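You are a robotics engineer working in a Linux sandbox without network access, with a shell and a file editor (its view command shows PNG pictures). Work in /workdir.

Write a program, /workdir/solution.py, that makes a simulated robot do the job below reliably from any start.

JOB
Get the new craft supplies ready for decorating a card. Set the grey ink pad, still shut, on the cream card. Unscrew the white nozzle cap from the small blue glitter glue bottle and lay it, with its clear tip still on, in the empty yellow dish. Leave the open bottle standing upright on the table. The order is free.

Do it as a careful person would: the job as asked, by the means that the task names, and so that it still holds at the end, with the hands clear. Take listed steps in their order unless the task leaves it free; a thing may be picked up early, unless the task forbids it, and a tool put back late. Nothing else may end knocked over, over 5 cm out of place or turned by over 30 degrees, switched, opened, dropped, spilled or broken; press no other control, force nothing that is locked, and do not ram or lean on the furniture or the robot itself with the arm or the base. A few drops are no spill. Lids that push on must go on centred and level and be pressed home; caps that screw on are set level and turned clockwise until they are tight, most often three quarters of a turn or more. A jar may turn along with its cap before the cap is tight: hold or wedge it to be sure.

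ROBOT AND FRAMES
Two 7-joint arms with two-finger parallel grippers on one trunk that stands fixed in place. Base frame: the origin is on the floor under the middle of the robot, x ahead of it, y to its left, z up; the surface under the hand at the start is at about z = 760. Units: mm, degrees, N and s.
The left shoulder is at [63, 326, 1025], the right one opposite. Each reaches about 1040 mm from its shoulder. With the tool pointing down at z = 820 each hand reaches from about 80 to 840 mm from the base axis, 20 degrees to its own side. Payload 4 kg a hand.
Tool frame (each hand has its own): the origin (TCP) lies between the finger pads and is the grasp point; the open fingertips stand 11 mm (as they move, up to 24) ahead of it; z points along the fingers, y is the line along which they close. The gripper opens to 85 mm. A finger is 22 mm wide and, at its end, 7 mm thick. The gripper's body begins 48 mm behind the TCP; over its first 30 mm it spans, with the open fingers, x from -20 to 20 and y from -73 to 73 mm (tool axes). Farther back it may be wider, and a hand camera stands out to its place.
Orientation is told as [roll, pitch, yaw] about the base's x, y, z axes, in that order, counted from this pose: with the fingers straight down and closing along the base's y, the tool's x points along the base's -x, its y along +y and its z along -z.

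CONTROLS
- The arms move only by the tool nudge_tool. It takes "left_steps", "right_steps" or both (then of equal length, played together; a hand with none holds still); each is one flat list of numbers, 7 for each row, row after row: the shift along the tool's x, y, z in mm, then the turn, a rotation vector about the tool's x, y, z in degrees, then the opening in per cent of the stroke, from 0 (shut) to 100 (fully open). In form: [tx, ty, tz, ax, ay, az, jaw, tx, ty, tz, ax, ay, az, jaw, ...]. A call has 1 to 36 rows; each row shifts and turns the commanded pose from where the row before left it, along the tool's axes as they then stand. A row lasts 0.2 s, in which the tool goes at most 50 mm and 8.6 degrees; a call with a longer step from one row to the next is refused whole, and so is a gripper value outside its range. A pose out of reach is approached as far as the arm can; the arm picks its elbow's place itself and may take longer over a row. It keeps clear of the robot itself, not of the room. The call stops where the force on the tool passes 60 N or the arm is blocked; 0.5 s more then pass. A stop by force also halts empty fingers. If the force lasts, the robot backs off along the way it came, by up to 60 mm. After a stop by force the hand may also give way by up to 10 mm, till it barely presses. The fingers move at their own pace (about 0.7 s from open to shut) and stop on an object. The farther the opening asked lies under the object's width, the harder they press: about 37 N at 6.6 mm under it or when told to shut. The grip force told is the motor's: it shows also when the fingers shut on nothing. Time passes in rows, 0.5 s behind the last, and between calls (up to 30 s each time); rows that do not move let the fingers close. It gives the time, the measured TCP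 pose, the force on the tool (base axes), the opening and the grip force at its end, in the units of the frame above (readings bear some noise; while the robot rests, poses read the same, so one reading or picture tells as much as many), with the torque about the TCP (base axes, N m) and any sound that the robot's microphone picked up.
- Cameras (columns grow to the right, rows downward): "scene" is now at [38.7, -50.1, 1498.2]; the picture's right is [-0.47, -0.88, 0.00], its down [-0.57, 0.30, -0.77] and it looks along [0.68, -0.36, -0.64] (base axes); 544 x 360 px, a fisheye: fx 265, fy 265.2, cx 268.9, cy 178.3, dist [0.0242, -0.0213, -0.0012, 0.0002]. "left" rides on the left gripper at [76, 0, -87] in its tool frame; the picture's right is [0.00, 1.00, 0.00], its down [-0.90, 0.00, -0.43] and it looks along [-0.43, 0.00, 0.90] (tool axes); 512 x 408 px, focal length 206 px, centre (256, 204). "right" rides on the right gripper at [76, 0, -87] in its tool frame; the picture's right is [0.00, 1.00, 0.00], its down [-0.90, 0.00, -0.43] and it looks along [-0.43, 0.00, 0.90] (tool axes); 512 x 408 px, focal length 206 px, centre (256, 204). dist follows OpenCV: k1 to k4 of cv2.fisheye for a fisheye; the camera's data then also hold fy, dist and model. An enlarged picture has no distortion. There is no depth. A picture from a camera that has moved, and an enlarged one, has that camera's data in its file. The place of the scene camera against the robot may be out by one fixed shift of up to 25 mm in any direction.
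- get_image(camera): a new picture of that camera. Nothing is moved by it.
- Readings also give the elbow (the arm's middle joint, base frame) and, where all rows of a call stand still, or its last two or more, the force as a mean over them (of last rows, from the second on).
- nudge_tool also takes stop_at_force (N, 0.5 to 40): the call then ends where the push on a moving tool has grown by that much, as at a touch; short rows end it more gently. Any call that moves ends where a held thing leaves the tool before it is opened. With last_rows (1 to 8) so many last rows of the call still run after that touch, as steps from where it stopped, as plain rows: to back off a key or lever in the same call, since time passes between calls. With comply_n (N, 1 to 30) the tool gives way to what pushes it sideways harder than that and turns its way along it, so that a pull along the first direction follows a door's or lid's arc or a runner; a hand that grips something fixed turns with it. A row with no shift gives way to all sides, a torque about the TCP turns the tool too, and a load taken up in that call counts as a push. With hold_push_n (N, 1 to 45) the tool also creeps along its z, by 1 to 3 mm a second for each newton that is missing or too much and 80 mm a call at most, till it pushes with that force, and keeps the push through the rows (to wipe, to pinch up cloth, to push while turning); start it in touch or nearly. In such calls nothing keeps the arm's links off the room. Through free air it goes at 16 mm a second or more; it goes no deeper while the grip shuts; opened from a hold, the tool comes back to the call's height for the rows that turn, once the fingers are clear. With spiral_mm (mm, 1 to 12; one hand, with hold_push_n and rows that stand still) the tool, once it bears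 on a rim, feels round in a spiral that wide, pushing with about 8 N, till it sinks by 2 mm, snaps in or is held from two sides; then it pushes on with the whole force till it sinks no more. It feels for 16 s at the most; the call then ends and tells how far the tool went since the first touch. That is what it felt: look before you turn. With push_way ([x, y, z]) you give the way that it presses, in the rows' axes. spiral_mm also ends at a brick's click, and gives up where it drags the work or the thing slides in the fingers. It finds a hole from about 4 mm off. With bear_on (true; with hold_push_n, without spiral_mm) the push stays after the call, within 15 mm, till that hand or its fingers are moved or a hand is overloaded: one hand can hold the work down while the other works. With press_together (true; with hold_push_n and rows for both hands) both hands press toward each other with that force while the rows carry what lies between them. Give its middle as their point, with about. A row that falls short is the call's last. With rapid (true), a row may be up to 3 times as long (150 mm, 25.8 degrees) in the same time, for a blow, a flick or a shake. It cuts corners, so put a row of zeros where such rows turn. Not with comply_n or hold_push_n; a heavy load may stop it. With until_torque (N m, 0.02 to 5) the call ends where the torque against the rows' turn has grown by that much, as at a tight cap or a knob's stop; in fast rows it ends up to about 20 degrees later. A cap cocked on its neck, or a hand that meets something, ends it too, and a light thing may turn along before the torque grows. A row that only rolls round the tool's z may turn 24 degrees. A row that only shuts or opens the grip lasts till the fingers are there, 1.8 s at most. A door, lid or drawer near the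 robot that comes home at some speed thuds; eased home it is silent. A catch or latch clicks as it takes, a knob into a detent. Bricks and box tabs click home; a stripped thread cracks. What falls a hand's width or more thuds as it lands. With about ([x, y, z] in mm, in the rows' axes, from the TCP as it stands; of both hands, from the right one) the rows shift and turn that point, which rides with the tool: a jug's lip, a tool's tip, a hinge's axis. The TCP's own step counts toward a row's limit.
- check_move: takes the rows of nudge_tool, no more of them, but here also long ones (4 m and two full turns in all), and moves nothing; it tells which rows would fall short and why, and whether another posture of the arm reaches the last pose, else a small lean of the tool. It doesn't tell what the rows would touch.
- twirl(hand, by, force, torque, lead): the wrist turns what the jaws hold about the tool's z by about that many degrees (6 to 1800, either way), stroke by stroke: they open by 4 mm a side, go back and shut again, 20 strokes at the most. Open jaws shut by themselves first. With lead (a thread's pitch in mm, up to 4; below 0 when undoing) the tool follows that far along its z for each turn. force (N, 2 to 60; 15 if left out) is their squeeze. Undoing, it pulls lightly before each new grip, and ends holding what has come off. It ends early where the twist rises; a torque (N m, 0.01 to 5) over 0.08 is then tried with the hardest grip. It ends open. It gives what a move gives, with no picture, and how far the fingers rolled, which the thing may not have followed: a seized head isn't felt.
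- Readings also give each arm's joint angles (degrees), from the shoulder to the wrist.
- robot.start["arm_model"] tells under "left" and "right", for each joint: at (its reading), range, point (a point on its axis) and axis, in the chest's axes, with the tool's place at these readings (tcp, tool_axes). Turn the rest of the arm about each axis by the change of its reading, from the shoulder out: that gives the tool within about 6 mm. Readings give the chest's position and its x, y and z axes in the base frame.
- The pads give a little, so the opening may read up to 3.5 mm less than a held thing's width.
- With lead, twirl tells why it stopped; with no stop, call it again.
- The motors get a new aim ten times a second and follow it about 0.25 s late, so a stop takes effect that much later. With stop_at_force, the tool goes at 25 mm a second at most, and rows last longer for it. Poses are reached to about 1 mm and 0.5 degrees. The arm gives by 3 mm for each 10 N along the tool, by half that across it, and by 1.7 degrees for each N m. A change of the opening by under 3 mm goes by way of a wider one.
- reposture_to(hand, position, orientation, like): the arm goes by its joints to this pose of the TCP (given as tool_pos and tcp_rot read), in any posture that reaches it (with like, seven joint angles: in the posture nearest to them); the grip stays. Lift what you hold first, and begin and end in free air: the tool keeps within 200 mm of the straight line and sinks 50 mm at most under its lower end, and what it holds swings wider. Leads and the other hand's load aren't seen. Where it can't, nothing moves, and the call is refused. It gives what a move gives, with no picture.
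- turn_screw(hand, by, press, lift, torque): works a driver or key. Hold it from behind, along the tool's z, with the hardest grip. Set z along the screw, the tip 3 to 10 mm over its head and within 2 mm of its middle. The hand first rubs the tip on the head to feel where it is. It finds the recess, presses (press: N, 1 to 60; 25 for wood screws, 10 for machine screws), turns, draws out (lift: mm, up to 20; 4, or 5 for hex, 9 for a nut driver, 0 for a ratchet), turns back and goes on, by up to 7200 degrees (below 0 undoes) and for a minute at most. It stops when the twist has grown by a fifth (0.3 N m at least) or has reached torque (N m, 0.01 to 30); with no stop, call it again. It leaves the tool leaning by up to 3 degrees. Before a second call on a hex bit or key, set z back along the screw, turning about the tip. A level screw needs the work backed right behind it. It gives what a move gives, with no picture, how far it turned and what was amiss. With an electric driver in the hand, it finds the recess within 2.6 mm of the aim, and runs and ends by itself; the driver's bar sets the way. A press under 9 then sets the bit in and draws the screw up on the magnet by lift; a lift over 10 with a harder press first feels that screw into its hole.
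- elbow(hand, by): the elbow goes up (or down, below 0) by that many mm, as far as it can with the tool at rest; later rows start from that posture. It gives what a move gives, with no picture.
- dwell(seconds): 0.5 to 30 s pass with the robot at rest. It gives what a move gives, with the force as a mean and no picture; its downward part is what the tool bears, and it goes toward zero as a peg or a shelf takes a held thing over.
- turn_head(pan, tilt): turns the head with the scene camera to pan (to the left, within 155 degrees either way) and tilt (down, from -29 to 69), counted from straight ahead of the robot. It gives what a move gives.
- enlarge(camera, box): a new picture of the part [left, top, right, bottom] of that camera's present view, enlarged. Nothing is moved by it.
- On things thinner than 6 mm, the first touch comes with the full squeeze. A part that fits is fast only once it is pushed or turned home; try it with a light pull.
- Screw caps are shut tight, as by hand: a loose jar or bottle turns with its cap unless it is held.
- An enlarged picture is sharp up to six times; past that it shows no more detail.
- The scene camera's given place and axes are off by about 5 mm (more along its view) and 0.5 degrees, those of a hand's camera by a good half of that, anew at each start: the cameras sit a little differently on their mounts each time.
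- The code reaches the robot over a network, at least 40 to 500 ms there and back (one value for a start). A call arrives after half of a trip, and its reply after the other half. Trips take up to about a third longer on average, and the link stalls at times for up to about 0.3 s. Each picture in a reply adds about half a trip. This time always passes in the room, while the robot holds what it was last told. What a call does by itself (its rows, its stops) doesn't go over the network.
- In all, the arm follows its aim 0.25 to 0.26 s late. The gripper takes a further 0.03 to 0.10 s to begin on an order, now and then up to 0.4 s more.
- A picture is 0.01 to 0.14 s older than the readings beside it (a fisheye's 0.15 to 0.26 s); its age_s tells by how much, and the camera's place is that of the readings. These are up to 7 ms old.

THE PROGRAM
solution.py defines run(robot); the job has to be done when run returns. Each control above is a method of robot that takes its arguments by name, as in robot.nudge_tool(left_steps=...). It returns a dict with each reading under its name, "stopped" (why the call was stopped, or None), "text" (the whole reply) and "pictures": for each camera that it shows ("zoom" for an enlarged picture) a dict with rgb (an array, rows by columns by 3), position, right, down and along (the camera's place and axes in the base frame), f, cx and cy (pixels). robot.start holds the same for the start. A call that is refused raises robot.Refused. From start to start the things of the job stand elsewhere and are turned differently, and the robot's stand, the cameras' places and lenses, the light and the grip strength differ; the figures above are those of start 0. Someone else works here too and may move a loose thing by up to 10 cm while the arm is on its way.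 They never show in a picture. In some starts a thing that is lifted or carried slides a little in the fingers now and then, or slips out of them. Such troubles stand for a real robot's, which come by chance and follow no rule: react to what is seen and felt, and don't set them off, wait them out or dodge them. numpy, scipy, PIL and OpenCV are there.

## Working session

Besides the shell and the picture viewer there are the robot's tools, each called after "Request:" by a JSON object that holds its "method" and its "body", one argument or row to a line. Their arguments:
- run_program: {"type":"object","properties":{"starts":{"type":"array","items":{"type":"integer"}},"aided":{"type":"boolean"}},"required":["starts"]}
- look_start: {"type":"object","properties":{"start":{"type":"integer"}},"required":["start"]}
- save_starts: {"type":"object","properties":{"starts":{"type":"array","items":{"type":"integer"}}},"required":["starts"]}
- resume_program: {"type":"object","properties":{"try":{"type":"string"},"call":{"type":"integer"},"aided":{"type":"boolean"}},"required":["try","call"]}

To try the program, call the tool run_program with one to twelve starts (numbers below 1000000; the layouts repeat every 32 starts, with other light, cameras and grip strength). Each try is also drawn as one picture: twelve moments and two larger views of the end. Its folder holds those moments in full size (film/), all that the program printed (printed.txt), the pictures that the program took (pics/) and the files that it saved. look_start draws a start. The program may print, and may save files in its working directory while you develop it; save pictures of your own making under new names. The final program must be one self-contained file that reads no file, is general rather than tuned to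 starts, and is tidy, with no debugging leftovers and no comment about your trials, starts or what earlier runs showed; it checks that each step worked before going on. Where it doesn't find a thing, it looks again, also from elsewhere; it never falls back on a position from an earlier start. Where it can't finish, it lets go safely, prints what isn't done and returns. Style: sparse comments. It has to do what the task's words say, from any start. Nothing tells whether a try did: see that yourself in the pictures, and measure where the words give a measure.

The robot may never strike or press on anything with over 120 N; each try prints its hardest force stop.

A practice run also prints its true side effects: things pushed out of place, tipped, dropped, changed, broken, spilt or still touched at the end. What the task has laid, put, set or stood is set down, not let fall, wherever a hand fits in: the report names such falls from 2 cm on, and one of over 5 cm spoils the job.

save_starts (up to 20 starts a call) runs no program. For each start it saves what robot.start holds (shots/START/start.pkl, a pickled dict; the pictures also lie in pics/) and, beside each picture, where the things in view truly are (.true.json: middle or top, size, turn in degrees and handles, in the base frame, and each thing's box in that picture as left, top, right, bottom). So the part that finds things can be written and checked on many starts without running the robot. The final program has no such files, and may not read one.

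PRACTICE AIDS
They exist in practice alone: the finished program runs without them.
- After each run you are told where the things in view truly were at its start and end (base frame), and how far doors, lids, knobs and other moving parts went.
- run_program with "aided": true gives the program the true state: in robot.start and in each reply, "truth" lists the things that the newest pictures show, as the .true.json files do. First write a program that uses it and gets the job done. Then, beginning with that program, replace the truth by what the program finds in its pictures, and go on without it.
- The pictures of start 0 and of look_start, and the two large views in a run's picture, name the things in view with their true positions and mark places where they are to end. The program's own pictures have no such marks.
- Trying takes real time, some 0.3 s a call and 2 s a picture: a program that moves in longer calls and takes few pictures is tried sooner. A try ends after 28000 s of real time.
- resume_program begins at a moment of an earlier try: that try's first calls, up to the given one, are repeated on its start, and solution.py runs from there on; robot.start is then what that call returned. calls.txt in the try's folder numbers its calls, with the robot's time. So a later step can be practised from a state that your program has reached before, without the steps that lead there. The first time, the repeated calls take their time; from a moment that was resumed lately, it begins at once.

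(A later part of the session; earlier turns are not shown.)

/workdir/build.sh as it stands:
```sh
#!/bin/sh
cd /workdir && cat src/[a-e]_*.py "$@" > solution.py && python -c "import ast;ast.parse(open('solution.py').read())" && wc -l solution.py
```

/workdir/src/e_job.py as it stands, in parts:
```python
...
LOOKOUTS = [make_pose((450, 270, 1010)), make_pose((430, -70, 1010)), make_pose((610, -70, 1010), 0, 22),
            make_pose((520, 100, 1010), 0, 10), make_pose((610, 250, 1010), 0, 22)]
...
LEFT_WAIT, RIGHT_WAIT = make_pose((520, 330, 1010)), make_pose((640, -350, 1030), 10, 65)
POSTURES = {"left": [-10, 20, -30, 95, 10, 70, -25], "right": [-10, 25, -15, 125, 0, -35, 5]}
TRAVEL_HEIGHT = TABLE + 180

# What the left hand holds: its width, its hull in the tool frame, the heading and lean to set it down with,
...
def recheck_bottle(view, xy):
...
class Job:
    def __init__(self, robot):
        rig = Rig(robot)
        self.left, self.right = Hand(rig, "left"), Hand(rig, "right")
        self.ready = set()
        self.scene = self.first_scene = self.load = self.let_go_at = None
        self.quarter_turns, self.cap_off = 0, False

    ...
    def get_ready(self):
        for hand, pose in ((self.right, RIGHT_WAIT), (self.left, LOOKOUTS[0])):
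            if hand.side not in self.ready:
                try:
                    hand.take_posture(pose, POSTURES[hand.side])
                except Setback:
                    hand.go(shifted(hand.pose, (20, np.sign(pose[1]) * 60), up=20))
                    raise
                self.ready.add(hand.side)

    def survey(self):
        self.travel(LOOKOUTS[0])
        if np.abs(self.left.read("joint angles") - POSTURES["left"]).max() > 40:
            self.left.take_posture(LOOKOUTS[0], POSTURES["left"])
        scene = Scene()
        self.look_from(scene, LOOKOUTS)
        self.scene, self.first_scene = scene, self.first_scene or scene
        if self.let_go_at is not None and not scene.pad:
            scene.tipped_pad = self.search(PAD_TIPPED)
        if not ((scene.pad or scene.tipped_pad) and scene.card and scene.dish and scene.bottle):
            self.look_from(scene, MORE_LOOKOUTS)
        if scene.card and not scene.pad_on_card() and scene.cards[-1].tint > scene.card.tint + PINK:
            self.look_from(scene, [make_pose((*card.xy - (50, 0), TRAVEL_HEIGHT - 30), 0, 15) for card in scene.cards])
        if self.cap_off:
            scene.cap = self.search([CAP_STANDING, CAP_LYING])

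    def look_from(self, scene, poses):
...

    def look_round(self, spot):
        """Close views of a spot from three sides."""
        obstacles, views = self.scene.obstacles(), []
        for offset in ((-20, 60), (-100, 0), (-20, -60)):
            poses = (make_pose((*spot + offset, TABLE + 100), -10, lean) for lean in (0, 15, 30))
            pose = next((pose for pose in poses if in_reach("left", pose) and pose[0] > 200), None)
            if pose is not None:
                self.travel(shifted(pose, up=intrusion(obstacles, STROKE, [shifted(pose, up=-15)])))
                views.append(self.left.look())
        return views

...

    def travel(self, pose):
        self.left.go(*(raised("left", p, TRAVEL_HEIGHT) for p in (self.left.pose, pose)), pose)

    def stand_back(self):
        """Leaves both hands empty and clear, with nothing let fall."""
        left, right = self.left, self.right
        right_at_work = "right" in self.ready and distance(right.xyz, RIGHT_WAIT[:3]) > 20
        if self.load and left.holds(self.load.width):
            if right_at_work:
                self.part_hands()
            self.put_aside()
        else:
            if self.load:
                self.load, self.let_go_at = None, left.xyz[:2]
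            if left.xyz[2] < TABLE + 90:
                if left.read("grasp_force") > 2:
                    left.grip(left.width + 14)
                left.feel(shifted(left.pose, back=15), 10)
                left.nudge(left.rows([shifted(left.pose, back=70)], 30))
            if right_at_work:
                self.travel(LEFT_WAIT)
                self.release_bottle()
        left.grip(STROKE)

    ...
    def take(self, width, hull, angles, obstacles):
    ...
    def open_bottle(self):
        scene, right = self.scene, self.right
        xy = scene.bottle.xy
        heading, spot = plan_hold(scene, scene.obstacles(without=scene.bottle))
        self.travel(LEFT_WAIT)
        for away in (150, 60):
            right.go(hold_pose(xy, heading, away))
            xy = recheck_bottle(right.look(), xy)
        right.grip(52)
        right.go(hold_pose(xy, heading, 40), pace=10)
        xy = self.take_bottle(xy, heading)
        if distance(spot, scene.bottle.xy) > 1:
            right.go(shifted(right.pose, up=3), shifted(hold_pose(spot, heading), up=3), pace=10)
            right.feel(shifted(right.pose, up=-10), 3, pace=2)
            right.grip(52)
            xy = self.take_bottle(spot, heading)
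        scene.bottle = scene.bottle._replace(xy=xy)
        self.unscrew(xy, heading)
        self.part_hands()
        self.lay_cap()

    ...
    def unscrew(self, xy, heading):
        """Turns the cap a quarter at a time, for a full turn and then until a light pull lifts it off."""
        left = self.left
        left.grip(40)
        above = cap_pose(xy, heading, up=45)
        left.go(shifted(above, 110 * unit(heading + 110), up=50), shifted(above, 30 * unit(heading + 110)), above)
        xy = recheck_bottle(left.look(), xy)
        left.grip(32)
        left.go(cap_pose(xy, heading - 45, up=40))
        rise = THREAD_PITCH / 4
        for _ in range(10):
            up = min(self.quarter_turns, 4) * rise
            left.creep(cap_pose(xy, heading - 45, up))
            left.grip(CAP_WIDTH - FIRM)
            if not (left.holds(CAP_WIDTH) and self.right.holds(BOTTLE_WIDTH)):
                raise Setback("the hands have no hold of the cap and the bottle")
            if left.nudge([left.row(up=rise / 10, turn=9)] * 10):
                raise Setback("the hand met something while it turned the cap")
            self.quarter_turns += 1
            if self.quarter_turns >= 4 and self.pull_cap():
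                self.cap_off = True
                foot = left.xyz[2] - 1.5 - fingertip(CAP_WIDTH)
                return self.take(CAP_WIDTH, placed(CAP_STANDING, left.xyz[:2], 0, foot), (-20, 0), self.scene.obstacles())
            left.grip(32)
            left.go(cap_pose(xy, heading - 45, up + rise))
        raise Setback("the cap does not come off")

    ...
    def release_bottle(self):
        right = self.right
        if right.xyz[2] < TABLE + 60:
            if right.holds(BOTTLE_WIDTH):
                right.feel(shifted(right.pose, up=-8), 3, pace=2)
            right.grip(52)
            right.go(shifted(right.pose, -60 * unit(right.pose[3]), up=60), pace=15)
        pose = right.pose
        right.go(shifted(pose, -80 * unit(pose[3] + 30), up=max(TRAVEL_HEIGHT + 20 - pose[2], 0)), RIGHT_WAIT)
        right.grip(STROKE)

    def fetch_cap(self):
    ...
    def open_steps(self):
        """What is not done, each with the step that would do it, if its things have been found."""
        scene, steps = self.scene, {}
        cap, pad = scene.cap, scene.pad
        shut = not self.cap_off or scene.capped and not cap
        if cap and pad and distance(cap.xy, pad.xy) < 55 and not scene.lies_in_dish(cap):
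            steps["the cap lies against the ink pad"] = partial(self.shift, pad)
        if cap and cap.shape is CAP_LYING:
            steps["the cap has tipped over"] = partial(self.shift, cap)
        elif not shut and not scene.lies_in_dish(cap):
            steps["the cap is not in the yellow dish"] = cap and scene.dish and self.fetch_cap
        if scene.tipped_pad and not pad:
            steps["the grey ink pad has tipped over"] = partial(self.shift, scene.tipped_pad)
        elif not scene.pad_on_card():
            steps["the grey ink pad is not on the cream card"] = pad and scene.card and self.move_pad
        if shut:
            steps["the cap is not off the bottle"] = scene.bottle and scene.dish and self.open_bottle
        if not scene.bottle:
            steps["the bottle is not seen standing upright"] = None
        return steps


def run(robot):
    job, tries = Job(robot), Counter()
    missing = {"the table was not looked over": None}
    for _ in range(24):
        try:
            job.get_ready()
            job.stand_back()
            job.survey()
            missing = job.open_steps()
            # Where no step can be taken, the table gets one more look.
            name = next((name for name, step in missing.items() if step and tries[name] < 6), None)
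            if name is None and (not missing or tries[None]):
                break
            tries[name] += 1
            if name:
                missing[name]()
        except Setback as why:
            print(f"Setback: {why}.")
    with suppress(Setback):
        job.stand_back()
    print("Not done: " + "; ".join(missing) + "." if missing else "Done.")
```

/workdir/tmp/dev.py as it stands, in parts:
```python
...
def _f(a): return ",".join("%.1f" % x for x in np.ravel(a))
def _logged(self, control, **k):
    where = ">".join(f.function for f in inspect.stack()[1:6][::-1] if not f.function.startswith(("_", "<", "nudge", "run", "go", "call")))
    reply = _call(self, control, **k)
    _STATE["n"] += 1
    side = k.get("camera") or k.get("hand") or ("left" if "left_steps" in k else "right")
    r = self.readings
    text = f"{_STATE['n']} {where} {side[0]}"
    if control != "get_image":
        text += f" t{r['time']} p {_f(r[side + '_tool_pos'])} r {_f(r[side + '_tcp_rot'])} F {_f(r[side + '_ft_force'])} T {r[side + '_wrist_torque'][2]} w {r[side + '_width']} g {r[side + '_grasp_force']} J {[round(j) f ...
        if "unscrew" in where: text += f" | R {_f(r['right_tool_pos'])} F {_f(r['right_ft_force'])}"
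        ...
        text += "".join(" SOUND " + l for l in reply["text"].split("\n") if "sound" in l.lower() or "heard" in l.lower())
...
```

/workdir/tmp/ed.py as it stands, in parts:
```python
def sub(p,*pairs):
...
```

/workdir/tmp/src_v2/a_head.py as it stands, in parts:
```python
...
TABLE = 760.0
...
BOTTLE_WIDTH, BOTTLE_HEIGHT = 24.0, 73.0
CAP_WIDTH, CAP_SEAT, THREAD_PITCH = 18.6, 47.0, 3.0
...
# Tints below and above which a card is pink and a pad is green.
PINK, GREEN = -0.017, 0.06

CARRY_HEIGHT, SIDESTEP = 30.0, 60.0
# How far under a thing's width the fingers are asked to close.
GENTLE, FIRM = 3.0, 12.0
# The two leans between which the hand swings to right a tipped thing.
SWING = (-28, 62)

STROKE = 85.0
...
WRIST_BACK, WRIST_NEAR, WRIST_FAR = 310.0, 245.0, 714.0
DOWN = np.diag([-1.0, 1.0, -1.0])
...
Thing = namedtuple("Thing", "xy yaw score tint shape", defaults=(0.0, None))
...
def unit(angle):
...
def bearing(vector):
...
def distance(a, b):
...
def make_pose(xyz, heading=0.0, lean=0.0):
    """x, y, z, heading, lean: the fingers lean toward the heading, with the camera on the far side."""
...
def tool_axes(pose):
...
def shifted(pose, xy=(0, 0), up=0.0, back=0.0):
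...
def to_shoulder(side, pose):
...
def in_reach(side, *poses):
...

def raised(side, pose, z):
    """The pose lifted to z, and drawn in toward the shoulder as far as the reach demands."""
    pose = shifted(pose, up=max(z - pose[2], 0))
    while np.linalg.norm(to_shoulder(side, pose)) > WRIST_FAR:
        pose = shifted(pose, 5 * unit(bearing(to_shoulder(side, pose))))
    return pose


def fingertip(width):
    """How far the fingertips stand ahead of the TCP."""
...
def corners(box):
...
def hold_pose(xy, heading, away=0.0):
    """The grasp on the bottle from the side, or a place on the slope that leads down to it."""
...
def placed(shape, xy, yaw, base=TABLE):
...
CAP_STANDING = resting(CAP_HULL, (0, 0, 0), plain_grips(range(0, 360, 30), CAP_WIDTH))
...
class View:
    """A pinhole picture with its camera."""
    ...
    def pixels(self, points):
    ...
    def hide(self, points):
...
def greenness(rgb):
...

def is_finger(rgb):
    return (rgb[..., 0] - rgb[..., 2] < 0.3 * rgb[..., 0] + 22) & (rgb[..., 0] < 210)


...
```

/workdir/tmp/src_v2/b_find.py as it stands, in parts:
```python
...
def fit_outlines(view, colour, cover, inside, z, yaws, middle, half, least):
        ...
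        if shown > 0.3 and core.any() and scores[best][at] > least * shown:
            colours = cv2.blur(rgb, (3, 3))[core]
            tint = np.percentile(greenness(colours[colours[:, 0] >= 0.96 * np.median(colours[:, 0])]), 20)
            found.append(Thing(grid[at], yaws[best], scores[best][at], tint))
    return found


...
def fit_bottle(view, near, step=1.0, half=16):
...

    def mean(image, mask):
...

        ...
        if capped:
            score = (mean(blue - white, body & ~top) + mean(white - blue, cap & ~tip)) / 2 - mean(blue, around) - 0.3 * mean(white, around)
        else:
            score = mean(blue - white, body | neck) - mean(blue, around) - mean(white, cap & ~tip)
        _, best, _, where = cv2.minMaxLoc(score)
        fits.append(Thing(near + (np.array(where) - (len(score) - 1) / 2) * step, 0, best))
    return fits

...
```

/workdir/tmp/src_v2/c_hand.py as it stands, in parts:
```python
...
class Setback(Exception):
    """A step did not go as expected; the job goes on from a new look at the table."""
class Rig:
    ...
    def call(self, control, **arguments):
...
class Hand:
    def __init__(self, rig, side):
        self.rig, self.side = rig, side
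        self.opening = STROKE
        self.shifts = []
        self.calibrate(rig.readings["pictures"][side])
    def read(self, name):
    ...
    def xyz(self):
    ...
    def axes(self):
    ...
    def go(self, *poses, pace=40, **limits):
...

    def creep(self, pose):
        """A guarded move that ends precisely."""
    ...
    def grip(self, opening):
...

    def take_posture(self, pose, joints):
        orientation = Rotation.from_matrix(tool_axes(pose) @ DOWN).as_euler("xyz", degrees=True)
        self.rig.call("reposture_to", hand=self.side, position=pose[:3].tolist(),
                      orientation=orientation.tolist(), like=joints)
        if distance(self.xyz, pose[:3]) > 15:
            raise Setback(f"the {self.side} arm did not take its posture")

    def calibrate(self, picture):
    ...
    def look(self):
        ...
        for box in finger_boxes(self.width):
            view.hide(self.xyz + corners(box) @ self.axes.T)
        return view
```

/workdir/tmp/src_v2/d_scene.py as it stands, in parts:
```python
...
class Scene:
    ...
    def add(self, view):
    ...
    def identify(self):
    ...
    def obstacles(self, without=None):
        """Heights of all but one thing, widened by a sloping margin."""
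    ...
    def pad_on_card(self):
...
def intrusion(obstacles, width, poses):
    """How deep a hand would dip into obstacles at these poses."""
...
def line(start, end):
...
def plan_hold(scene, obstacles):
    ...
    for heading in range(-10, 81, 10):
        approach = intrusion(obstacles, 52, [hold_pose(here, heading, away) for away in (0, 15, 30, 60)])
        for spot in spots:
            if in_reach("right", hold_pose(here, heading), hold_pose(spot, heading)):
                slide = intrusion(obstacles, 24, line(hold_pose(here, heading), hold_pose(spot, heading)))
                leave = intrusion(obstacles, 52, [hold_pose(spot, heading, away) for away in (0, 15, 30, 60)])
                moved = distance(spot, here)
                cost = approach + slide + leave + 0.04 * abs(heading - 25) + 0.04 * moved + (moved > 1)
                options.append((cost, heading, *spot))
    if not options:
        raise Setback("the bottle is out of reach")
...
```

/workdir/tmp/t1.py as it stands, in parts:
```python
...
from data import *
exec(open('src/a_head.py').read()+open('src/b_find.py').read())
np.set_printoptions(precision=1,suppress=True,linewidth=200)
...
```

```bash
cd /workdir && cat tmp/ed.py && cat > tmp/e1.py <<'EOF'
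exec(open('tmp/ed.py').read())
sub('src/a_head.py',
('PINK, GREEN = -0.017, 0.06','PINK, GREEN = -0.03, 0.06'),
('CARRY_HEIGHT, SIDESTEP = 30.0, 60.0','CARRY_HEIGHT, TRAVEL_HEIGHT, SIDESTEP = 30.0, 180.0, 60.0'),
('''def raised(side, pose, z):
    """The pose lifted to z, and drawn in toward the shoulder as far as the reach demands."""
    pose = shifted(pose, up=max(z - pose[2], 0))
    while np.linalg.norm(to_shoulder(side, pose)) > WRIST_FAR:
        pose = shifted(pose, 5 * unit(bearing(to_shoulder(side, pose))))
    return pose
''','''def aloft(side, pose):
    """The pose lifted over the things on the table, and drawn in or set more upright as the reach demands."""
    pose = shifted(pose, up=max(TABLE + TRAVEL_HEIGHT - pose[2], 0))
    while np.linalg.norm(to_shoulder(side, pose)) > WRIST_FAR:
        pose = shifted(pose, 5 * unit(bearing(to_shoulder(side, pose))))
    while np.linalg.norm(to_shoulder(side, pose)) < WRIST_NEAR + 20 and pose[4] > 0:
        pose = make_pose(pose[:3], pose[3], pose[4] - 2)
    return pose
'''),
('''def is_finger(rgb):''','''def tint_of(colours):
    """How green the least green of the brighter colours are."""
    return np.percentile(greenness(colours[colours[..., 0] >= 0.96 * np.median(colours[..., 0])]), 20)


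def is_finger(rgb):'''),
)
sub('src/b_find.py',
('''            colours = cv2.blur(rgb, (3, 3))[core]
            tint = np.percentile(greenness(colours[colours[:, 0] >= 0.96 * np.median(colours[:, 0])]), 20)
            found.append(Thing(grid[at], yaws[best], scores[best][at], tint))
''','''            found.append(Thing(grid[at], yaws[best], scores[best][at], tint_of(cv2.blur(rgb, (3, 3))[core])))
'''),
('''            score = (mean(blue - white, body & ~top) + mean(white - blue, cap & ~tip)) / 2 - mean(blue, around) - 0.3 * mean(white, around)
        else:
            score = mean(blue - white, body | neck) - mean(blue, around) - mean(white, cap & ~tip)
        _, best, _, where = cv2.minMaxLoc(score)
''','''            score = (mean(blue - white, body & ~top) + mean(white - blue, cap & ~tip)) / 2 - 0.3 * mean(white, around)
        else:
            score = mean(blue - white, body | neck) - mean(white, cap & ~tip)
        _, best, _, where = cv2.minMaxLoc(score - mean(blue, around))
'''))
sub('src/c_hand.py',
('''    def __init__(self, rig, side):
        self.rig, self.side = rig, side
        self.opening = STROKE
''','''    def __init__(self, rig, side, home, posture):
        self.rig, self.side, self.home, self.posture = rig, side, home, posture
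        self.opening, self.ready = STROKE, False
'''),
('''    def creep(self, pose):''','''    def travel(self, pose):
        way = np.linspace(aloft(self.side, self.pose), aloft(self.side, pose), 3)
        self.go(*(aloft(self.side, step) for step in way), pose)

    def creep(self, pose):'''),
('''    def take_posture(self, pose, joints):
        orientation = Rotation.from_matrix(tool_axes(pose) @ DOWN).as_euler("xyz", degrees=True)
        self.rig.call("reposture_to", hand=self.side, position=pose[:3].tolist(),
                      orientation=orientation.tolist(), like=joints)
        if distance(self.xyz, pose[:3]) > 15:
            raise Setback(f"the {self.side} arm did not take its posture")
''','''    def at_home(self):
        return distance(self.xyz, self.home[:3]) < 20

    def take_posture(self):
        orientation = Rotation.from_matrix(tool_axes(self.home) @ DOWN).as_euler("xyz", degrees=True)
        self.rig.call("reposture_to", hand=self.side, position=self.home[:3].tolist(),
                      orientation=orientation.tolist(), like=self.posture)
        if not self.at_home():
            raise Setback(f"the {self.side} arm did not take its posture")

    def go_home(self):
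        try:
            self.travel(self.home)
        except Setback:
            if self.xyz[2] < TABLE + TRAVEL_HEIGHT - 20:
                raise
        if not self.at_home() or np.abs(self.read("joint angles") - self.posture).max() > 40:
            self.take_posture()
'''),
('''            view.hide(self.xyz + corners(box) @ self.axes.T)
        return view
''','''            view.hide(self.xyz + corners(box) @ self.axes.T)
        return view

    def close_up(self, xy):
        """The colours of a patch of the table, in a picture that is exposed for that patch alone."""
        view = self.look()
        pixel = np.clip(view.pixels(np.append(xy, TABLE)), 24, np.subtract(view.seen.shape[::-1], 24))
        reply = self.rig.call("enlarge", camera=self.side, box=[int(edge) for edge in (*pixel - 24, *pixel + 24)])
        return cv2.blur(View(reply["pictures"]["zoom"]).rgb, (15, 15))
'''))
sub('src/d_scene.py',
('''        approach = intrusion(obstacles, 52, [hold_pose(here, heading, away) for away in (0, 15, 30, 60)])
        for spot in spots:
            if in_reach("right", hold_pose(here, heading), hold_pose(spot, heading)):
                slide = intrusion(obstacles, 24, line(hold_pose(here, heading), hold_pose(spot, heading)))
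                leave = intrusion(obstacles, 52, [hold_pose(spot, heading, away) for away in (0, 15, 30, 60)])
                moved = distance(spot, here)
                cost = approach + slide + leave + 0.04 * abs(heading - 25) + 0.04 * moved + (moved > 1)
                options.append((cost, heading, *spot))
''','''        approach = [hold_pose(here, heading, away) for away in (0, 15, 30, 60)]
        for spot in spots:
            leave, moved = [shifted(pose, spot - here) for pose in approach], distance(spot, here)
            if in_reach("right", *approach, *leave):
                dip = (intrusion(obstacles, HOLD_OPENING, approach + leave)
                       + intrusion(obstacles, BOTTLE_WIDTH, line(approach[0], leave[0])))
                options.append((dip + 0.04 * abs(heading - 25) + 0.04 * moved + (moved > 1), heading, *spot))
'''))
sub('src/a_head.py',
('''GENTLE, FIRM = 3.0, 12.0
''','''GENTLE, FIRM = 3.0, 12.0
HOLD_OPENING, CAP_OPENING = 52.0, 32.0
'''))
s=open('src/e_job.py').read()
s=s.replace('right.grip(52)','right.grip(HOLD_OPENING)').replace('left.grip(32)','left.grip(CAP_OPENING)').replace('self.travel(','self.left.travel(')
open('src/e_job.py','w').write(s)
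sub('src/e_job.py',
('''POSTURES = {"left": [-10, 20, -30, 95, 10, 70, -25], "right": [-10, 25, -15, 125, 0, -35, 5]}
TRAVEL_HEIGHT = TABLE + 180
''','''LEFT_POSTURE, RIGHT_POSTURE = [-10, 20, -30, 95, 10, 70, -25], [-10, 25, -15, 125, 0, -35, 5]
'''),
('''        self.left, self.right = Hand(rig, "left"), Hand(rig, "right")
        self.ready = set()
''','''        self.left = Hand(rig, "left", LOOKOUTS[0], LEFT_POSTURE)
        self.right = Hand(rig, "right", RIGHT_WAIT, RIGHT_POSTURE)
'''),
('''        for hand, pose in ((self.right, RIGHT_WAIT), (self.left, LOOKOUTS[0])):
            if hand.side not in self.ready:
                try:
                    hand.take_posture(pose, POSTURES[hand.side])
                except Setback:
                    hand.go(shifted(hand.pose, (20, np.sign(pose[1]) * 60), up=20))
                    raise
                self.ready.add(hand.side)
''','''        for hand in (self.right, self.left):
            if not hand.ready:
                try:
                    hand.take_posture()
                except Setback:
                    hand.go(shifted(hand.pose, (20, np.sign(hand.home[1]) * 60), up=20))
                    raise
                hand.ready = True
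'''),
('''        self.left.travel(LOOKOUTS[0])
        if np.abs(self.left.read("joint angles") - POSTURES["left"]).max() > 40:
            self.left.take_posture(LOOKOUTS[0], POSTURES["left"])
''','''        self.left.go_home()
'''),
('''        if scene.card and not scene.pad_on_card() and scene.cards[-1].tint > scene.card.tint + PINK:
            self.look_from(scene, [make_pose((*card.xy - (50, 0), TRAVEL_HEIGHT - 30), 0, 15) for card in scene.cards])
''','''        if not scene.pad_on_card():
            self.inspect_cards(scene)
'''),
('''    def look_round(self, spot):''','''    def inspect_cards(self, scene):
        """Wide views may burn a pink card out to white, so each one that could be cream gets a close-up."""
        for card in scene.cards:
            if card.tint > PINK:
                self.left.travel(aloft("left", make_pose((*card.xy - (50, 0), TABLE), 0, 20)))
                scene.seen["card"].append(card._replace(score=0, tint=tint_of(self.left.close_up(card.xy))))
        scene.identify()

    def look_round(self, spot):'''),
('''    def travel(self, pose):
        self.left.go(*(raised("left", p, TRAVEL_HEIGHT) for p in (self.left.pose, pose)), pose)

''',''),
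('''        right_at_work = "right" in self.ready and distance(right.xyz, RIGHT_WAIT[:3]) > 20
''','''        right_at_work = right.ready and not right.at_home()
'''),
('''        for away in (150, 60):
            right.go(hold_pose(xy, heading, away))
            xy = recheck_bottle(right.look(), xy)
''','''        right.travel(aloft("right", hold_pose(xy, heading, 150)))
        xy = recheck_bottle(right.look(), xy)
        right.go(hold_pose(xy, heading, 60))
        xy = recheck_bottle(right.look(), xy)
'''),
('''                foot = left.xyz[2] - 1.5 - fingertip(CAP_WIDTH)
                return self.take(CAP_WIDTH, placed(CAP_STANDING, left.xyz[:2], 0, foot), (-20, 0), self.scene.obstacles())
''','''                hull = placed(CAP_STANDING, left.xyz[:2], 0, left.xyz[2] - 1.5 - fingertip(CAP_WIDTH))
                return self.take(CAP_WIDTH, hull, (-20, 0), self.scene.obstacles())
'''),
('''        pose = right.pose
        right.go(shifted(pose, -80 * unit(pose[3] + 30), up=max(TRAVEL_HEIGHT + 20 - pose[2], 0)), RIGHT_WAIT)
        right.grip(STROKE)
''','''        with suppress(Setback):
            right.go(aloft("right", shifted(right.pose, -80 * unit(right.pose[3] + 30))))
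        right.go_home()
        right.grip(STROKE)
'''))
EOF
python tmp/e1.py && cat >> tmp/dev.py <<'EOF'

_close = Hand.close_up
def _closed(self, xy):
    c = _close(self, xy)
    print("ZOOM", _f(xy), c.shape, np.median(c.reshape(-1, 3), 0).round(), round(float(tint_of(c)), 3), file=_LOG, flush=True)
    return c
Hand.close_up = _closed
EOF
sed -i 's/if control != "get_image":/if control not in ("get_image", "enlarge"):/' tmp/dev.py; ./build.sh tmp/dev.py tmp/exp3.py; awk 'length>120' src/*.py
```

```text
def sub(p,*pairs):
    s=open(p).read()
    for a,b in pairs:
        assert s.count(a)==1,(p,a,s.count(a))
        s=s.replace(a,b)
    open(p,'w').write(s)
1326 solution.py
```

Request:
{"method": "run_program", "body": {
  "starts": [53,54,40],
  "aided": true
}}

```text
start 53: the program ran to its end; ended at 326 s after 169 calls; force stops 0; side effects: none; picture: runs/023_start53/film.png
truly, at the start (base frame, mm): ink pad middle [630.0, -17.0, 769.0], turned -108.0 degrees; card blank middle [361.0, -69.0, 760.0], turned -72.0 degrees; glitter glue bottle middle [689.0, 2.0, 787.0], turned -32.0 degrees; sorting dish top [297.0, 61.0, 764.0], turned 82.0 degrees; beaded stick pin middle [518.0, 177.0, 812.0], turned -90.0 degrees; beaded stick pin middle [518.0, 207.0, 812.0], turned -90.0 degrees; beaded stick pin middle [518.0, 147.0, 812.0], turned -90.0 degrees; stick pin stand middle [502.0, 162.0, 780.0], turned -90.0 degrees; pin clutch middle [543.0, 146.0, 763.0], turned -90.0 degrees; rubber stamp middle [495.0, 275.0, 774.0], turned -84.0 degrees; pin clutch middle [539.0, 129.0, 763.0], turned -87.0 degrees; flower charm middle [587.0, 202.0, 766.0], turned -61.0 degrees; pin clutch middle [540.0, 108.0, 763.0], turned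 -81.0 degrees; leaf charm middle [594.0, 232.0, 765.0], turned -151.0 degrees; charm dish middle [605.0, 212.0, 770.0], turned -90.0 degrees; heart charm middle [615.0, 194.0, 765.0], turned 29.0 degrees
truly, at the end (base frame, mm): ink pad middle [363.0, -69.0, 770.0], turned -108.0 degrees; card blank middle [361.0, -69.0, 760.0], turned -72.0 degrees; glitter glue bottle middle [670.0, 2.0, 787.0], turned -31.0 degrees; sorting dish top [297.0, 61.0, 764.0], turned 82.0 degrees; tip cap middle [299.0, 61.0, 784.0], turned -95.0 degrees; nozzle cap middle [299.0, 61.0, 775.0], turned -95.0 degrees; sorting dish middle [297.0, 61.0, 770.0], turned 82.0 degrees; ink pad lid middle [363.0, -69.0, 778.0], turned -108.0 degrees; ink pad lid middle [380.0, -200.0, 777.0], turned -90.0 degrees; ink pad middle [380.0, -200.0, 769.0], turned -90.0 degrees; charm stand middle [508.0, -420.0, 826.0], turned -90.0 degrees; stick pin stand middle [502.0, 162.0, 780.0], turned -90.0 degrees; tassel pack middle [540.0, -236.0, 762.0], turned -93.0 degrees; plastic shopping bag middle [849.0, -373.0, 769.0]; rubber stamp middle [495.0, 275.0, 774.0], turned -84.0 degrees; UV resin bottle middle [515.0, -610.0, 801.0], turned -90.0 degrees
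truly, parts that move: tassel chain turns from 0 (shut) to 75 (open) degrees: 0 at the start, 0 to 0 on the way, 0 at the end; tassel chain turns from 0 (shut) to 75 (open) degrees: 0 at the start, 0 to 0 on the way, 0 at the end; tassel chain turns from 0 (shut) to 75 (open) degrees: 0 at the start, 0 to 0 on the way, 0 at the end; tassel chain turns from 0 (shut) to 75 (open) degrees: 0 at the start, 0 to 0 on the way, 0 at the end; tassel chain turns from 0 (shut) to 75 (open) degrees: 0 at the start, 0 to 0 on the way, 0 at the end; tassel chain turns from 0 (shut) to 75 (open) degrees: 0 at the start, 0 to 0 on the way, 0 at the end; tassel chain turns from 0 (shut) to 75 (open) degrees: 0 at the start, 0 to 0 on the way, 0 at the end; clasp swivel turns from 0 (shut) to 360 (open) degrees: 0 at the start, 0 to 0 on the way, 0 at the end
stale pad [-84. -33.]
Setback: the thing to pick up is not where it was.
stale card [-1. 81.]
stale bottle [-29. -79.]
Setback: no capped bottle stands where it was.
stale dish [ 87. -43.]
Done.

start 54: the program ran to its end; ended at 405 s after 188 calls; force stops 0; side effects: none; picture: runs/023_start54/film.png
truly, at the start (base frame, mm): ink pad middle [680.0, -17.0, 769.0], turned -108.0 degrees; card blank middle [481.0, -68.0, 760.0], turned -178.0 degrees; glitter glue bottle middle [739.0, 2.0, 787.0], turned -32.0 degrees; sorting dish top [349.0, -109.0, 764.0], turned -174.0 degrees; beaded stick pin middle [568.0, 207.0, 812.0], turned -90.0 degrees; beaded stick pin middle [568.0, 177.0, 812.0], turned -90.0 degrees; beaded stick pin middle [568.0, 147.0, 812.0], turned -90.0 degrees; stick pin stand middle [552.0, 162.0, 780.0], turned -90.0 degrees; rubber stamp middle [545.0, 275.0, 774.0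], turned -84.0 degrees; rubber stamp middle [549.0, 323.0, 774.0], turned -98.0 degrees; flower charm middle [637.0, 202.0, 766.0], turned -61.0 degrees; leaf charm middle [644.0, 232.0, 765.0], turned -151.0 degrees; charm dish middle [655.0, 212.0, 770.0], turned -90.0 degrees; ink pad lid middle [430.0, -200.0, 777.0], turned -90.0 degrees; heart charm middle [665.0, 194.0, 765.0], turned 29.0 degrees; rubber stamp middle [545.0, 371.0, 774.0], turned -87.0 degrees
truly, at the end (base frame, mm): ink pad middle [480.0, -69.0, 770.0], turned -118.0 degrees; card blank middle [481.0, -68.0, 760.0], turned -178.0 degrees; glitter glue bottle middle [701.0, 41.0, 787.0], turned -31.0 degrees; sorting dish top [349.0, -109.0, 764.0], turned -174.0 degrees; tip cap middle [352.0, -109.0, 784.0], turned -6.0 degrees; nozzle cap middle [352.0, -109.0, 775.0], turned -6.0 degrees; sorting dish middle [349.0, -109.0, 770.0], turned -174.0 degrees; ink pad lid middle [430.0, -200.0, 777.0], turned -90.0 degrees; ink pad middle [430.0, -200.0, 769.0], turned -90.0 degrees; ink pad lid middle [480.0, -69.0, 778.0], turned -118.0 degrees; charm stand middle [558.0, -420.0, 826.0], turned -90.0 degrees; tassel pack lid middle [572.0, -237.0, 769.0], turned to -0.0 degrees (shut 0.0, open 168.0); bag clasp middle [614.0, -322.0, 761.0], turned -115.0 degrees; tassel chain middle [576.0, -236.0, 764.0], turned to 0.0 degrees (shut 0.0, open 75.0); tassel chain middle [577.0, -246.0, 764.0], turned to 0.0 degrees (shut 0.0, open 75.0); tassel pack middle [590.0, -236.0, 762.0], turned -93.0 degrees
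truly, parts that move: tassel pack lid turns from 0 (shut) to 168 (open) degrees: -0 at the start, -0 to -0 on the way, -0 at the end; clasp gate turns from 0 (shut) to 32 (open) degrees: -0 at the start, -0 to -0 on the way, -0 at the end; clasp swivel turns from 0 (shut) to 360 (open) degrees: 0 at the start, 0 to 0 on the way, 0 at the end; tassel chain turns from 0 (shut) to 75 (open) degrees: 0 at the start, 0 to 0 on the way, 0 at the end; tassel chain turns from 0 (shut) to 75 (open) degrees: 0 at the start, 0 to 0 on the way, 0 at the end; tassel chain turns from 0 (shut) to 75 (open) degrees: 0 at the start, 0 to 0 on the way, 0 at the end; tassel chain turns from 0 (shut) to 75 (open) degrees: 0 at the start, 0 to 0 on the way, 0 at the end; tassel chain turns from 0 (shut) to 75 (open) degrees: 0 at the start, 0 to 0 on the way, 0 at the end
stale pad [-91.  33.]
Setback: the thing to pick up is not where it was.
stale card [-43. -74.]
Setback: the left hand did not get there: stopped in row 18 (left hand): the held thing left the tool; the commanded pose is now the measured one.
stale bottle [-16. -91.]
stale dish [82.  3.]
Done.

start 40: the program ran to its end; ended at 343 s after 189 calls; force stops 0; side effects: none; picture: runs/023_start40/film.png
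truly, at the start (base frame, mm): ink pad middle [730.0, 33.0, 769.0], turned -108.0 degrees; card blank middle [482.0, -9.0, 760.0], turned -126.0 degrees; glitter glue bottle middle [789.0, 52.0, 787.0], turned -32.0 degrees; sorting dish top [464.0, 97.0, 764.0], turned 47.0 degrees; ink pad lid middle [480.0, -150.0, 777.0], turned -90.0 degrees; ink pad middle [480.0, -150.0, 769.0], turned -90.0 degrees; beaded stick pin middle [618.0, 197.0, 812.0], turned -90.0 degrees; beaded stick pin middle [617.0, 227.0, 812.0], turned -90.0 degrees; beaded stick pin middle [618.0, 257.0, 812.0], turned -90.0 degrees; tassel chain middle [606.0, -213.0, 764.0], turned to 0.0 degrees (shut 0.0, open 75.0); tassel pack lid middle [622.0, -187.0, 769.0], turned to -0.0 degrees (shut 0.0, open 168.0); tassel chain middle [626.0, -186.0, 764.0], turned to 0.0 degrees (shut 0.0, open 75.0); tassel chain middle [627.0, -195.0, 764.0], turned to 0.0 degrees (shut 0.0, open 75.0); tassel chain middle [621.0, -223.0, 764.0], turned to 0.0 degrees (shut 0.0, open 75.0); tassel chain middle [625.0, -214.0, 764.0], turned to 0.0 degrees (shut 0.0, open 75.0); bag clasp middle [599.0, -265.0, 761.0], turned -78.0 degrees
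truly, at the end (base frame, mm): ink pad middle [489.0, -15.0, 770.0], turned -107.0 degrees; card blank middle [482.0, -9.0, 760.0], turned -126.0 degrees; glitter glue bottle middle [711.0, 73.0, 787.0], turned -32.0 degrees; sorting dish top [464.0, 97.0, 764.0], turned 47.0 degrees; tip cap middle [465.0, 98.0, 784.0], turned -26.0 degrees; ink pad lid middle [489.0, -15.0, 778.0], turned -107.0 degrees; nozzle cap middle [465.0, 98.0, 776.0], turned -26.0 degrees; sorting dish middle [464.0, 97.0, 771.0], turned 47.0 degrees; ink pad lid middle [480.0, -150.0, 777.0], turned -90.0 degrees; ink pad middle [480.0, -150.0, 769.0], turned -90.0 degrees; charm stand middle [608.0, -370.0, 826.0], turned -90.0 degrees; stick pin stand middle [602.0, 212.0, 780.0], turned -90.0 degrees; bag clasp middle [664.0, -272.0, 761.0], turned -115.0 degrees; bag clasp middle [599.0, -265.0, 761.0], turned -78.0 degrees; tassel chain middle [621.0, -223.0, 764.0], turned to 0.0 degrees (shut 0.0, open 75.0); tassel chain middle [603.0, -222.0, 764.0], turned to 0.0 degrees (shut 0.0, open 75.0)
truly, parts that move: tassel chain turns from 0 (shut) to 75 (open) degrees: 0 at the start, 0 to 0 on the way, 0 at the end; tassel pack lid turns from 0 (shut) to 168 (open) degrees: -0 at the start, -0 to -0 on the way, -0 at the end; tassel chain turns from 0 (shut) to 75 (open) degrees: 0 at the start, 0 to 0 on the way, 0 at the end; tassel chain turns from 0 (shut) to 75 (open) degrees: 0 at the start, 0 to 0 on the way, 0 at the end; tassel chain turns from 0 (shut) to 75 (open) degrees: 0 at the start, 0 to 0 on the way, 0 at the end; tassel chain turns from 0 (shut) to 75 (open) degrees: 0 at the start, 0 to 0 on the way, 0 at the end; tassel chain turns from 0 (shut) to 75 (open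) degrees: 0 at the start, 0 to 0 on the way, 0 at the end; clasp gate turns from 0 (shut) to 32 (open) degrees: -0 at the start, -0 to -0 on the way, -0 at the end
stale pad [-28.  70.]
Setback: the thing to pick up is not where it was.
stale card [ 34. -81.]
stale bottle [-78.   7.]
Setback: no capped bottle stands where it was.
stale dish [82. 15.]
Done.
```

```bash
cd /workdir && rm -rf tmp/src_v3 && cp -r src tmp/src_v3 && grep -H "ZOOM" runs/023_*/dev.txt | cut -c1-140; grep -h "take_posture" runs/023_*/dev.txt | cut -c1-60 | head -20; grep -h "release_bottle" runs/023_start40/dev.txt | sed -E 's/ F .* w / w /' | cut -c1-200
```

```text
runs/023_start40/dev.txt:ZOOM 482.0,-10.0 (408, 512, 3) [221. 229. 220.] 0.034
runs/023_start40/dev.txt:ZOOM 715.0,390.0 (408, 512, 3) [238. 211. 228.] -0.107
runs/023_start40/dev.txt:ZOOM 482.0,-10.0 (408, 512, 3) [236. 245. 235.] 0.034
runs/023_start40/dev.txt:ZOOM 715.0,390.0 (408, 512, 3) [228. 202. 219.] -0.108
runs/023_start53/dev.txt:ZOOM 362.0,-70.0 (408, 512, 3) [241. 226. 214.] -0.005
runs/023_start53/dev.txt:ZOOM 362.0,-69.0 (408, 512, 3) [233. 219. 207.] -0.005
runs/023_start54/dev.txt:ZOOM 480.0,-68.0 (408, 512, 3) [251. 234. 212.] 0.009
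runs/023_start54/dev.txt:ZOOM 481.0,-68.0 (408, 512, 3) [217. 202. 183.] 0.009
runs/023_start54/dev.txt:ZOOM 481.0,-68.0 (408, 512, 3) [255. 244. 220.] 0.015
1 get_ready>take_posture r t8.4 p 639.9,-350.0,1030.3 r -0.1
2 get_ready>take_posture l t17.2 p 450.4,269.5,1009.7 r -0.1
1 get_ready>take_posture r t8.5 p 640.0,-350.0,1030.1 r -0.4
2 get_ready>take_posture l t17.5 p 450.1,269.9,1010.0 r -0.1
71 stand_back>release_bottle>take_posture r t153.7 p 640.1,-
1 get_ready>take_posture r t8.3 p 640.0,-349.9,1030.0 r 0.5,
2 get_ready>take_posture l t17.8 p 450.1,269.7,1009.8 r 0.1,
76 stand_back>release_bottle r t153.6 p 505.5,-58.2,942.2 r 0.1,60.2,-160.0 w 85.5 g 0.0 J [21, 30, -29, 139, -37, -55, 23]
77 release_bottle>travel r t156.6 p 641.5,-351.0,1032.5 r 0.7,64.6,-169.3 w 85.5 g 0.0 J [-39, 22, -33, 126, 23, -28, -2]
78 stand_back>release_bottle>grip r t157.5 p 641.4,-350.5,1032.6 r 0.8,64.6,-169.2 w 85.5 g 0.0 J [-38, 22, -32, 126, 23, -28, -2]
156 open_bottle>part_hands>release_bottle>feel r t279.4 p 699.4,68.7,787.1 r 0.3,69.8,-159.7 w 23.6 g 43.8 J [26, 69, -20, 97, -22, -61, 25] STOP in row 3 (right hand): the force on the tool changed b
157 open_bottle>part_hands>release_bottle>grip r t280.6 p 699.4,68.7,786.9 r 0.3,69.7,-159.7 w 52.3 g 0.0 J [26, 69, -20, 97, -22, -61, 25]
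158 open_bottle>part_hands>release_bottle r t282.4 p 644.2,48.1,848.8 r 0.3,69.7,-159.7 w 52.3 g 0.1 J [26, 59, -22, 111, -25, -65, 24]
159 open_bottle>part_hands>release_bottle r t284.0 p 594.2,-16.5,941.3 r 0.3,69.7,-159.7 w 52.3 g 0.1 J [21, 42, -25, 127, -27, -64, 22]
160 release_bottle>travel r t287.1 p 636.9,-348.5,1025.9 r -0.5,64.9,-170.4 w 52.3 g 0.0 J [-37, 23, -30, 127, 23, -30, -2]
161 open_bottle>part_hands>release_bottle>grip r t288.3 p 636.8,-348.4,1025.9 r -0.4,64.9,-170.4 w 85.0 g 0.0 J [-37, 23, -30, 127, 23, -30, -2]
```

```bash
cd /workdir && ./build.sh && python - <<'EOF'
import ast,re,collections
src=open('solution.py').read();t=ast.parse(src)
names=collections.Counter(re.findall(r'[A-Za-z_]\w*',src))
defs=set()
for n in ast.walk(t):
    if isinstance(n,(ast.FunctionDef,ast.ClassDef)): defs.add(n.name)
    if isinstance(n,ast.Name) and isinstance(n.ctx,ast.Store): defs.add(n.id)
    if isinstance(n,ast.Attribute) and isinstance(n.ctx,ast.Store): defs.add(n.attr)
    if isinstance(n,ast.alias): defs.add((n.asname or n.name).split('.')[0])
print([d for d in defs if names[d]<2])
for f in ast.walk(t):
    if isinstance(f,ast.FunctionDef):
        loads={n.id for n in ast.walk(f) if isinstance(n,ast.Name) and isinstance(n.ctx,ast.Load)}
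        st={n.id for n in ast.walk(f) if isinstance(n,ast.Name) and isinstance(n.ctx,ast.Store)}|{a.arg for a in f.args.args}
        u=st-loads-{'_','self'}
        if u: print(f.name,u)
EOF
```

```text
1249 solution.py
['run']
```

```bash
cd /workdir && python - <<'EOF'
exec(open('tmp/ed.py').read())
sub('src/e_job.py',('make_pose((*card.xy - (50, 0), TABLE), 0, 20)','make_pose((*card.xy, TABLE))'))
sub('src/a_head.py',('''CARRY_HEIGHT, TRAVEL_HEIGHT, SIDESTEP = 30.0, 180.0, 60.0
''','''CARRY_HEIGHT, TRAVEL_HEIGHT, SIDESTEP = 30.0, 180.0, 60.0
HOLD_OPENING, CAP_OPENING = 52.0, 32.0
'''),('''GENTLE, FIRM = 3.0, 12.0
HOLD_OPENING, CAP_OPENING = 52.0, 32.0
''','''GENTLE, FIRM = 3.0, 12.0
'''))
EOF
./build.sh; awk 'length>120' solution.py; grep -n "open(\|pickle\|truth\|print(" solution.py; md5sum solution.py
```

```text
1249 solution.py
1246:            print(f"Setback: {why}.")
1249:    print("Not done: " + "; ".join(missing) + "." if missing else "Done.")
958f5c50e63a8086ce411449960d1e2e  solution.py
```

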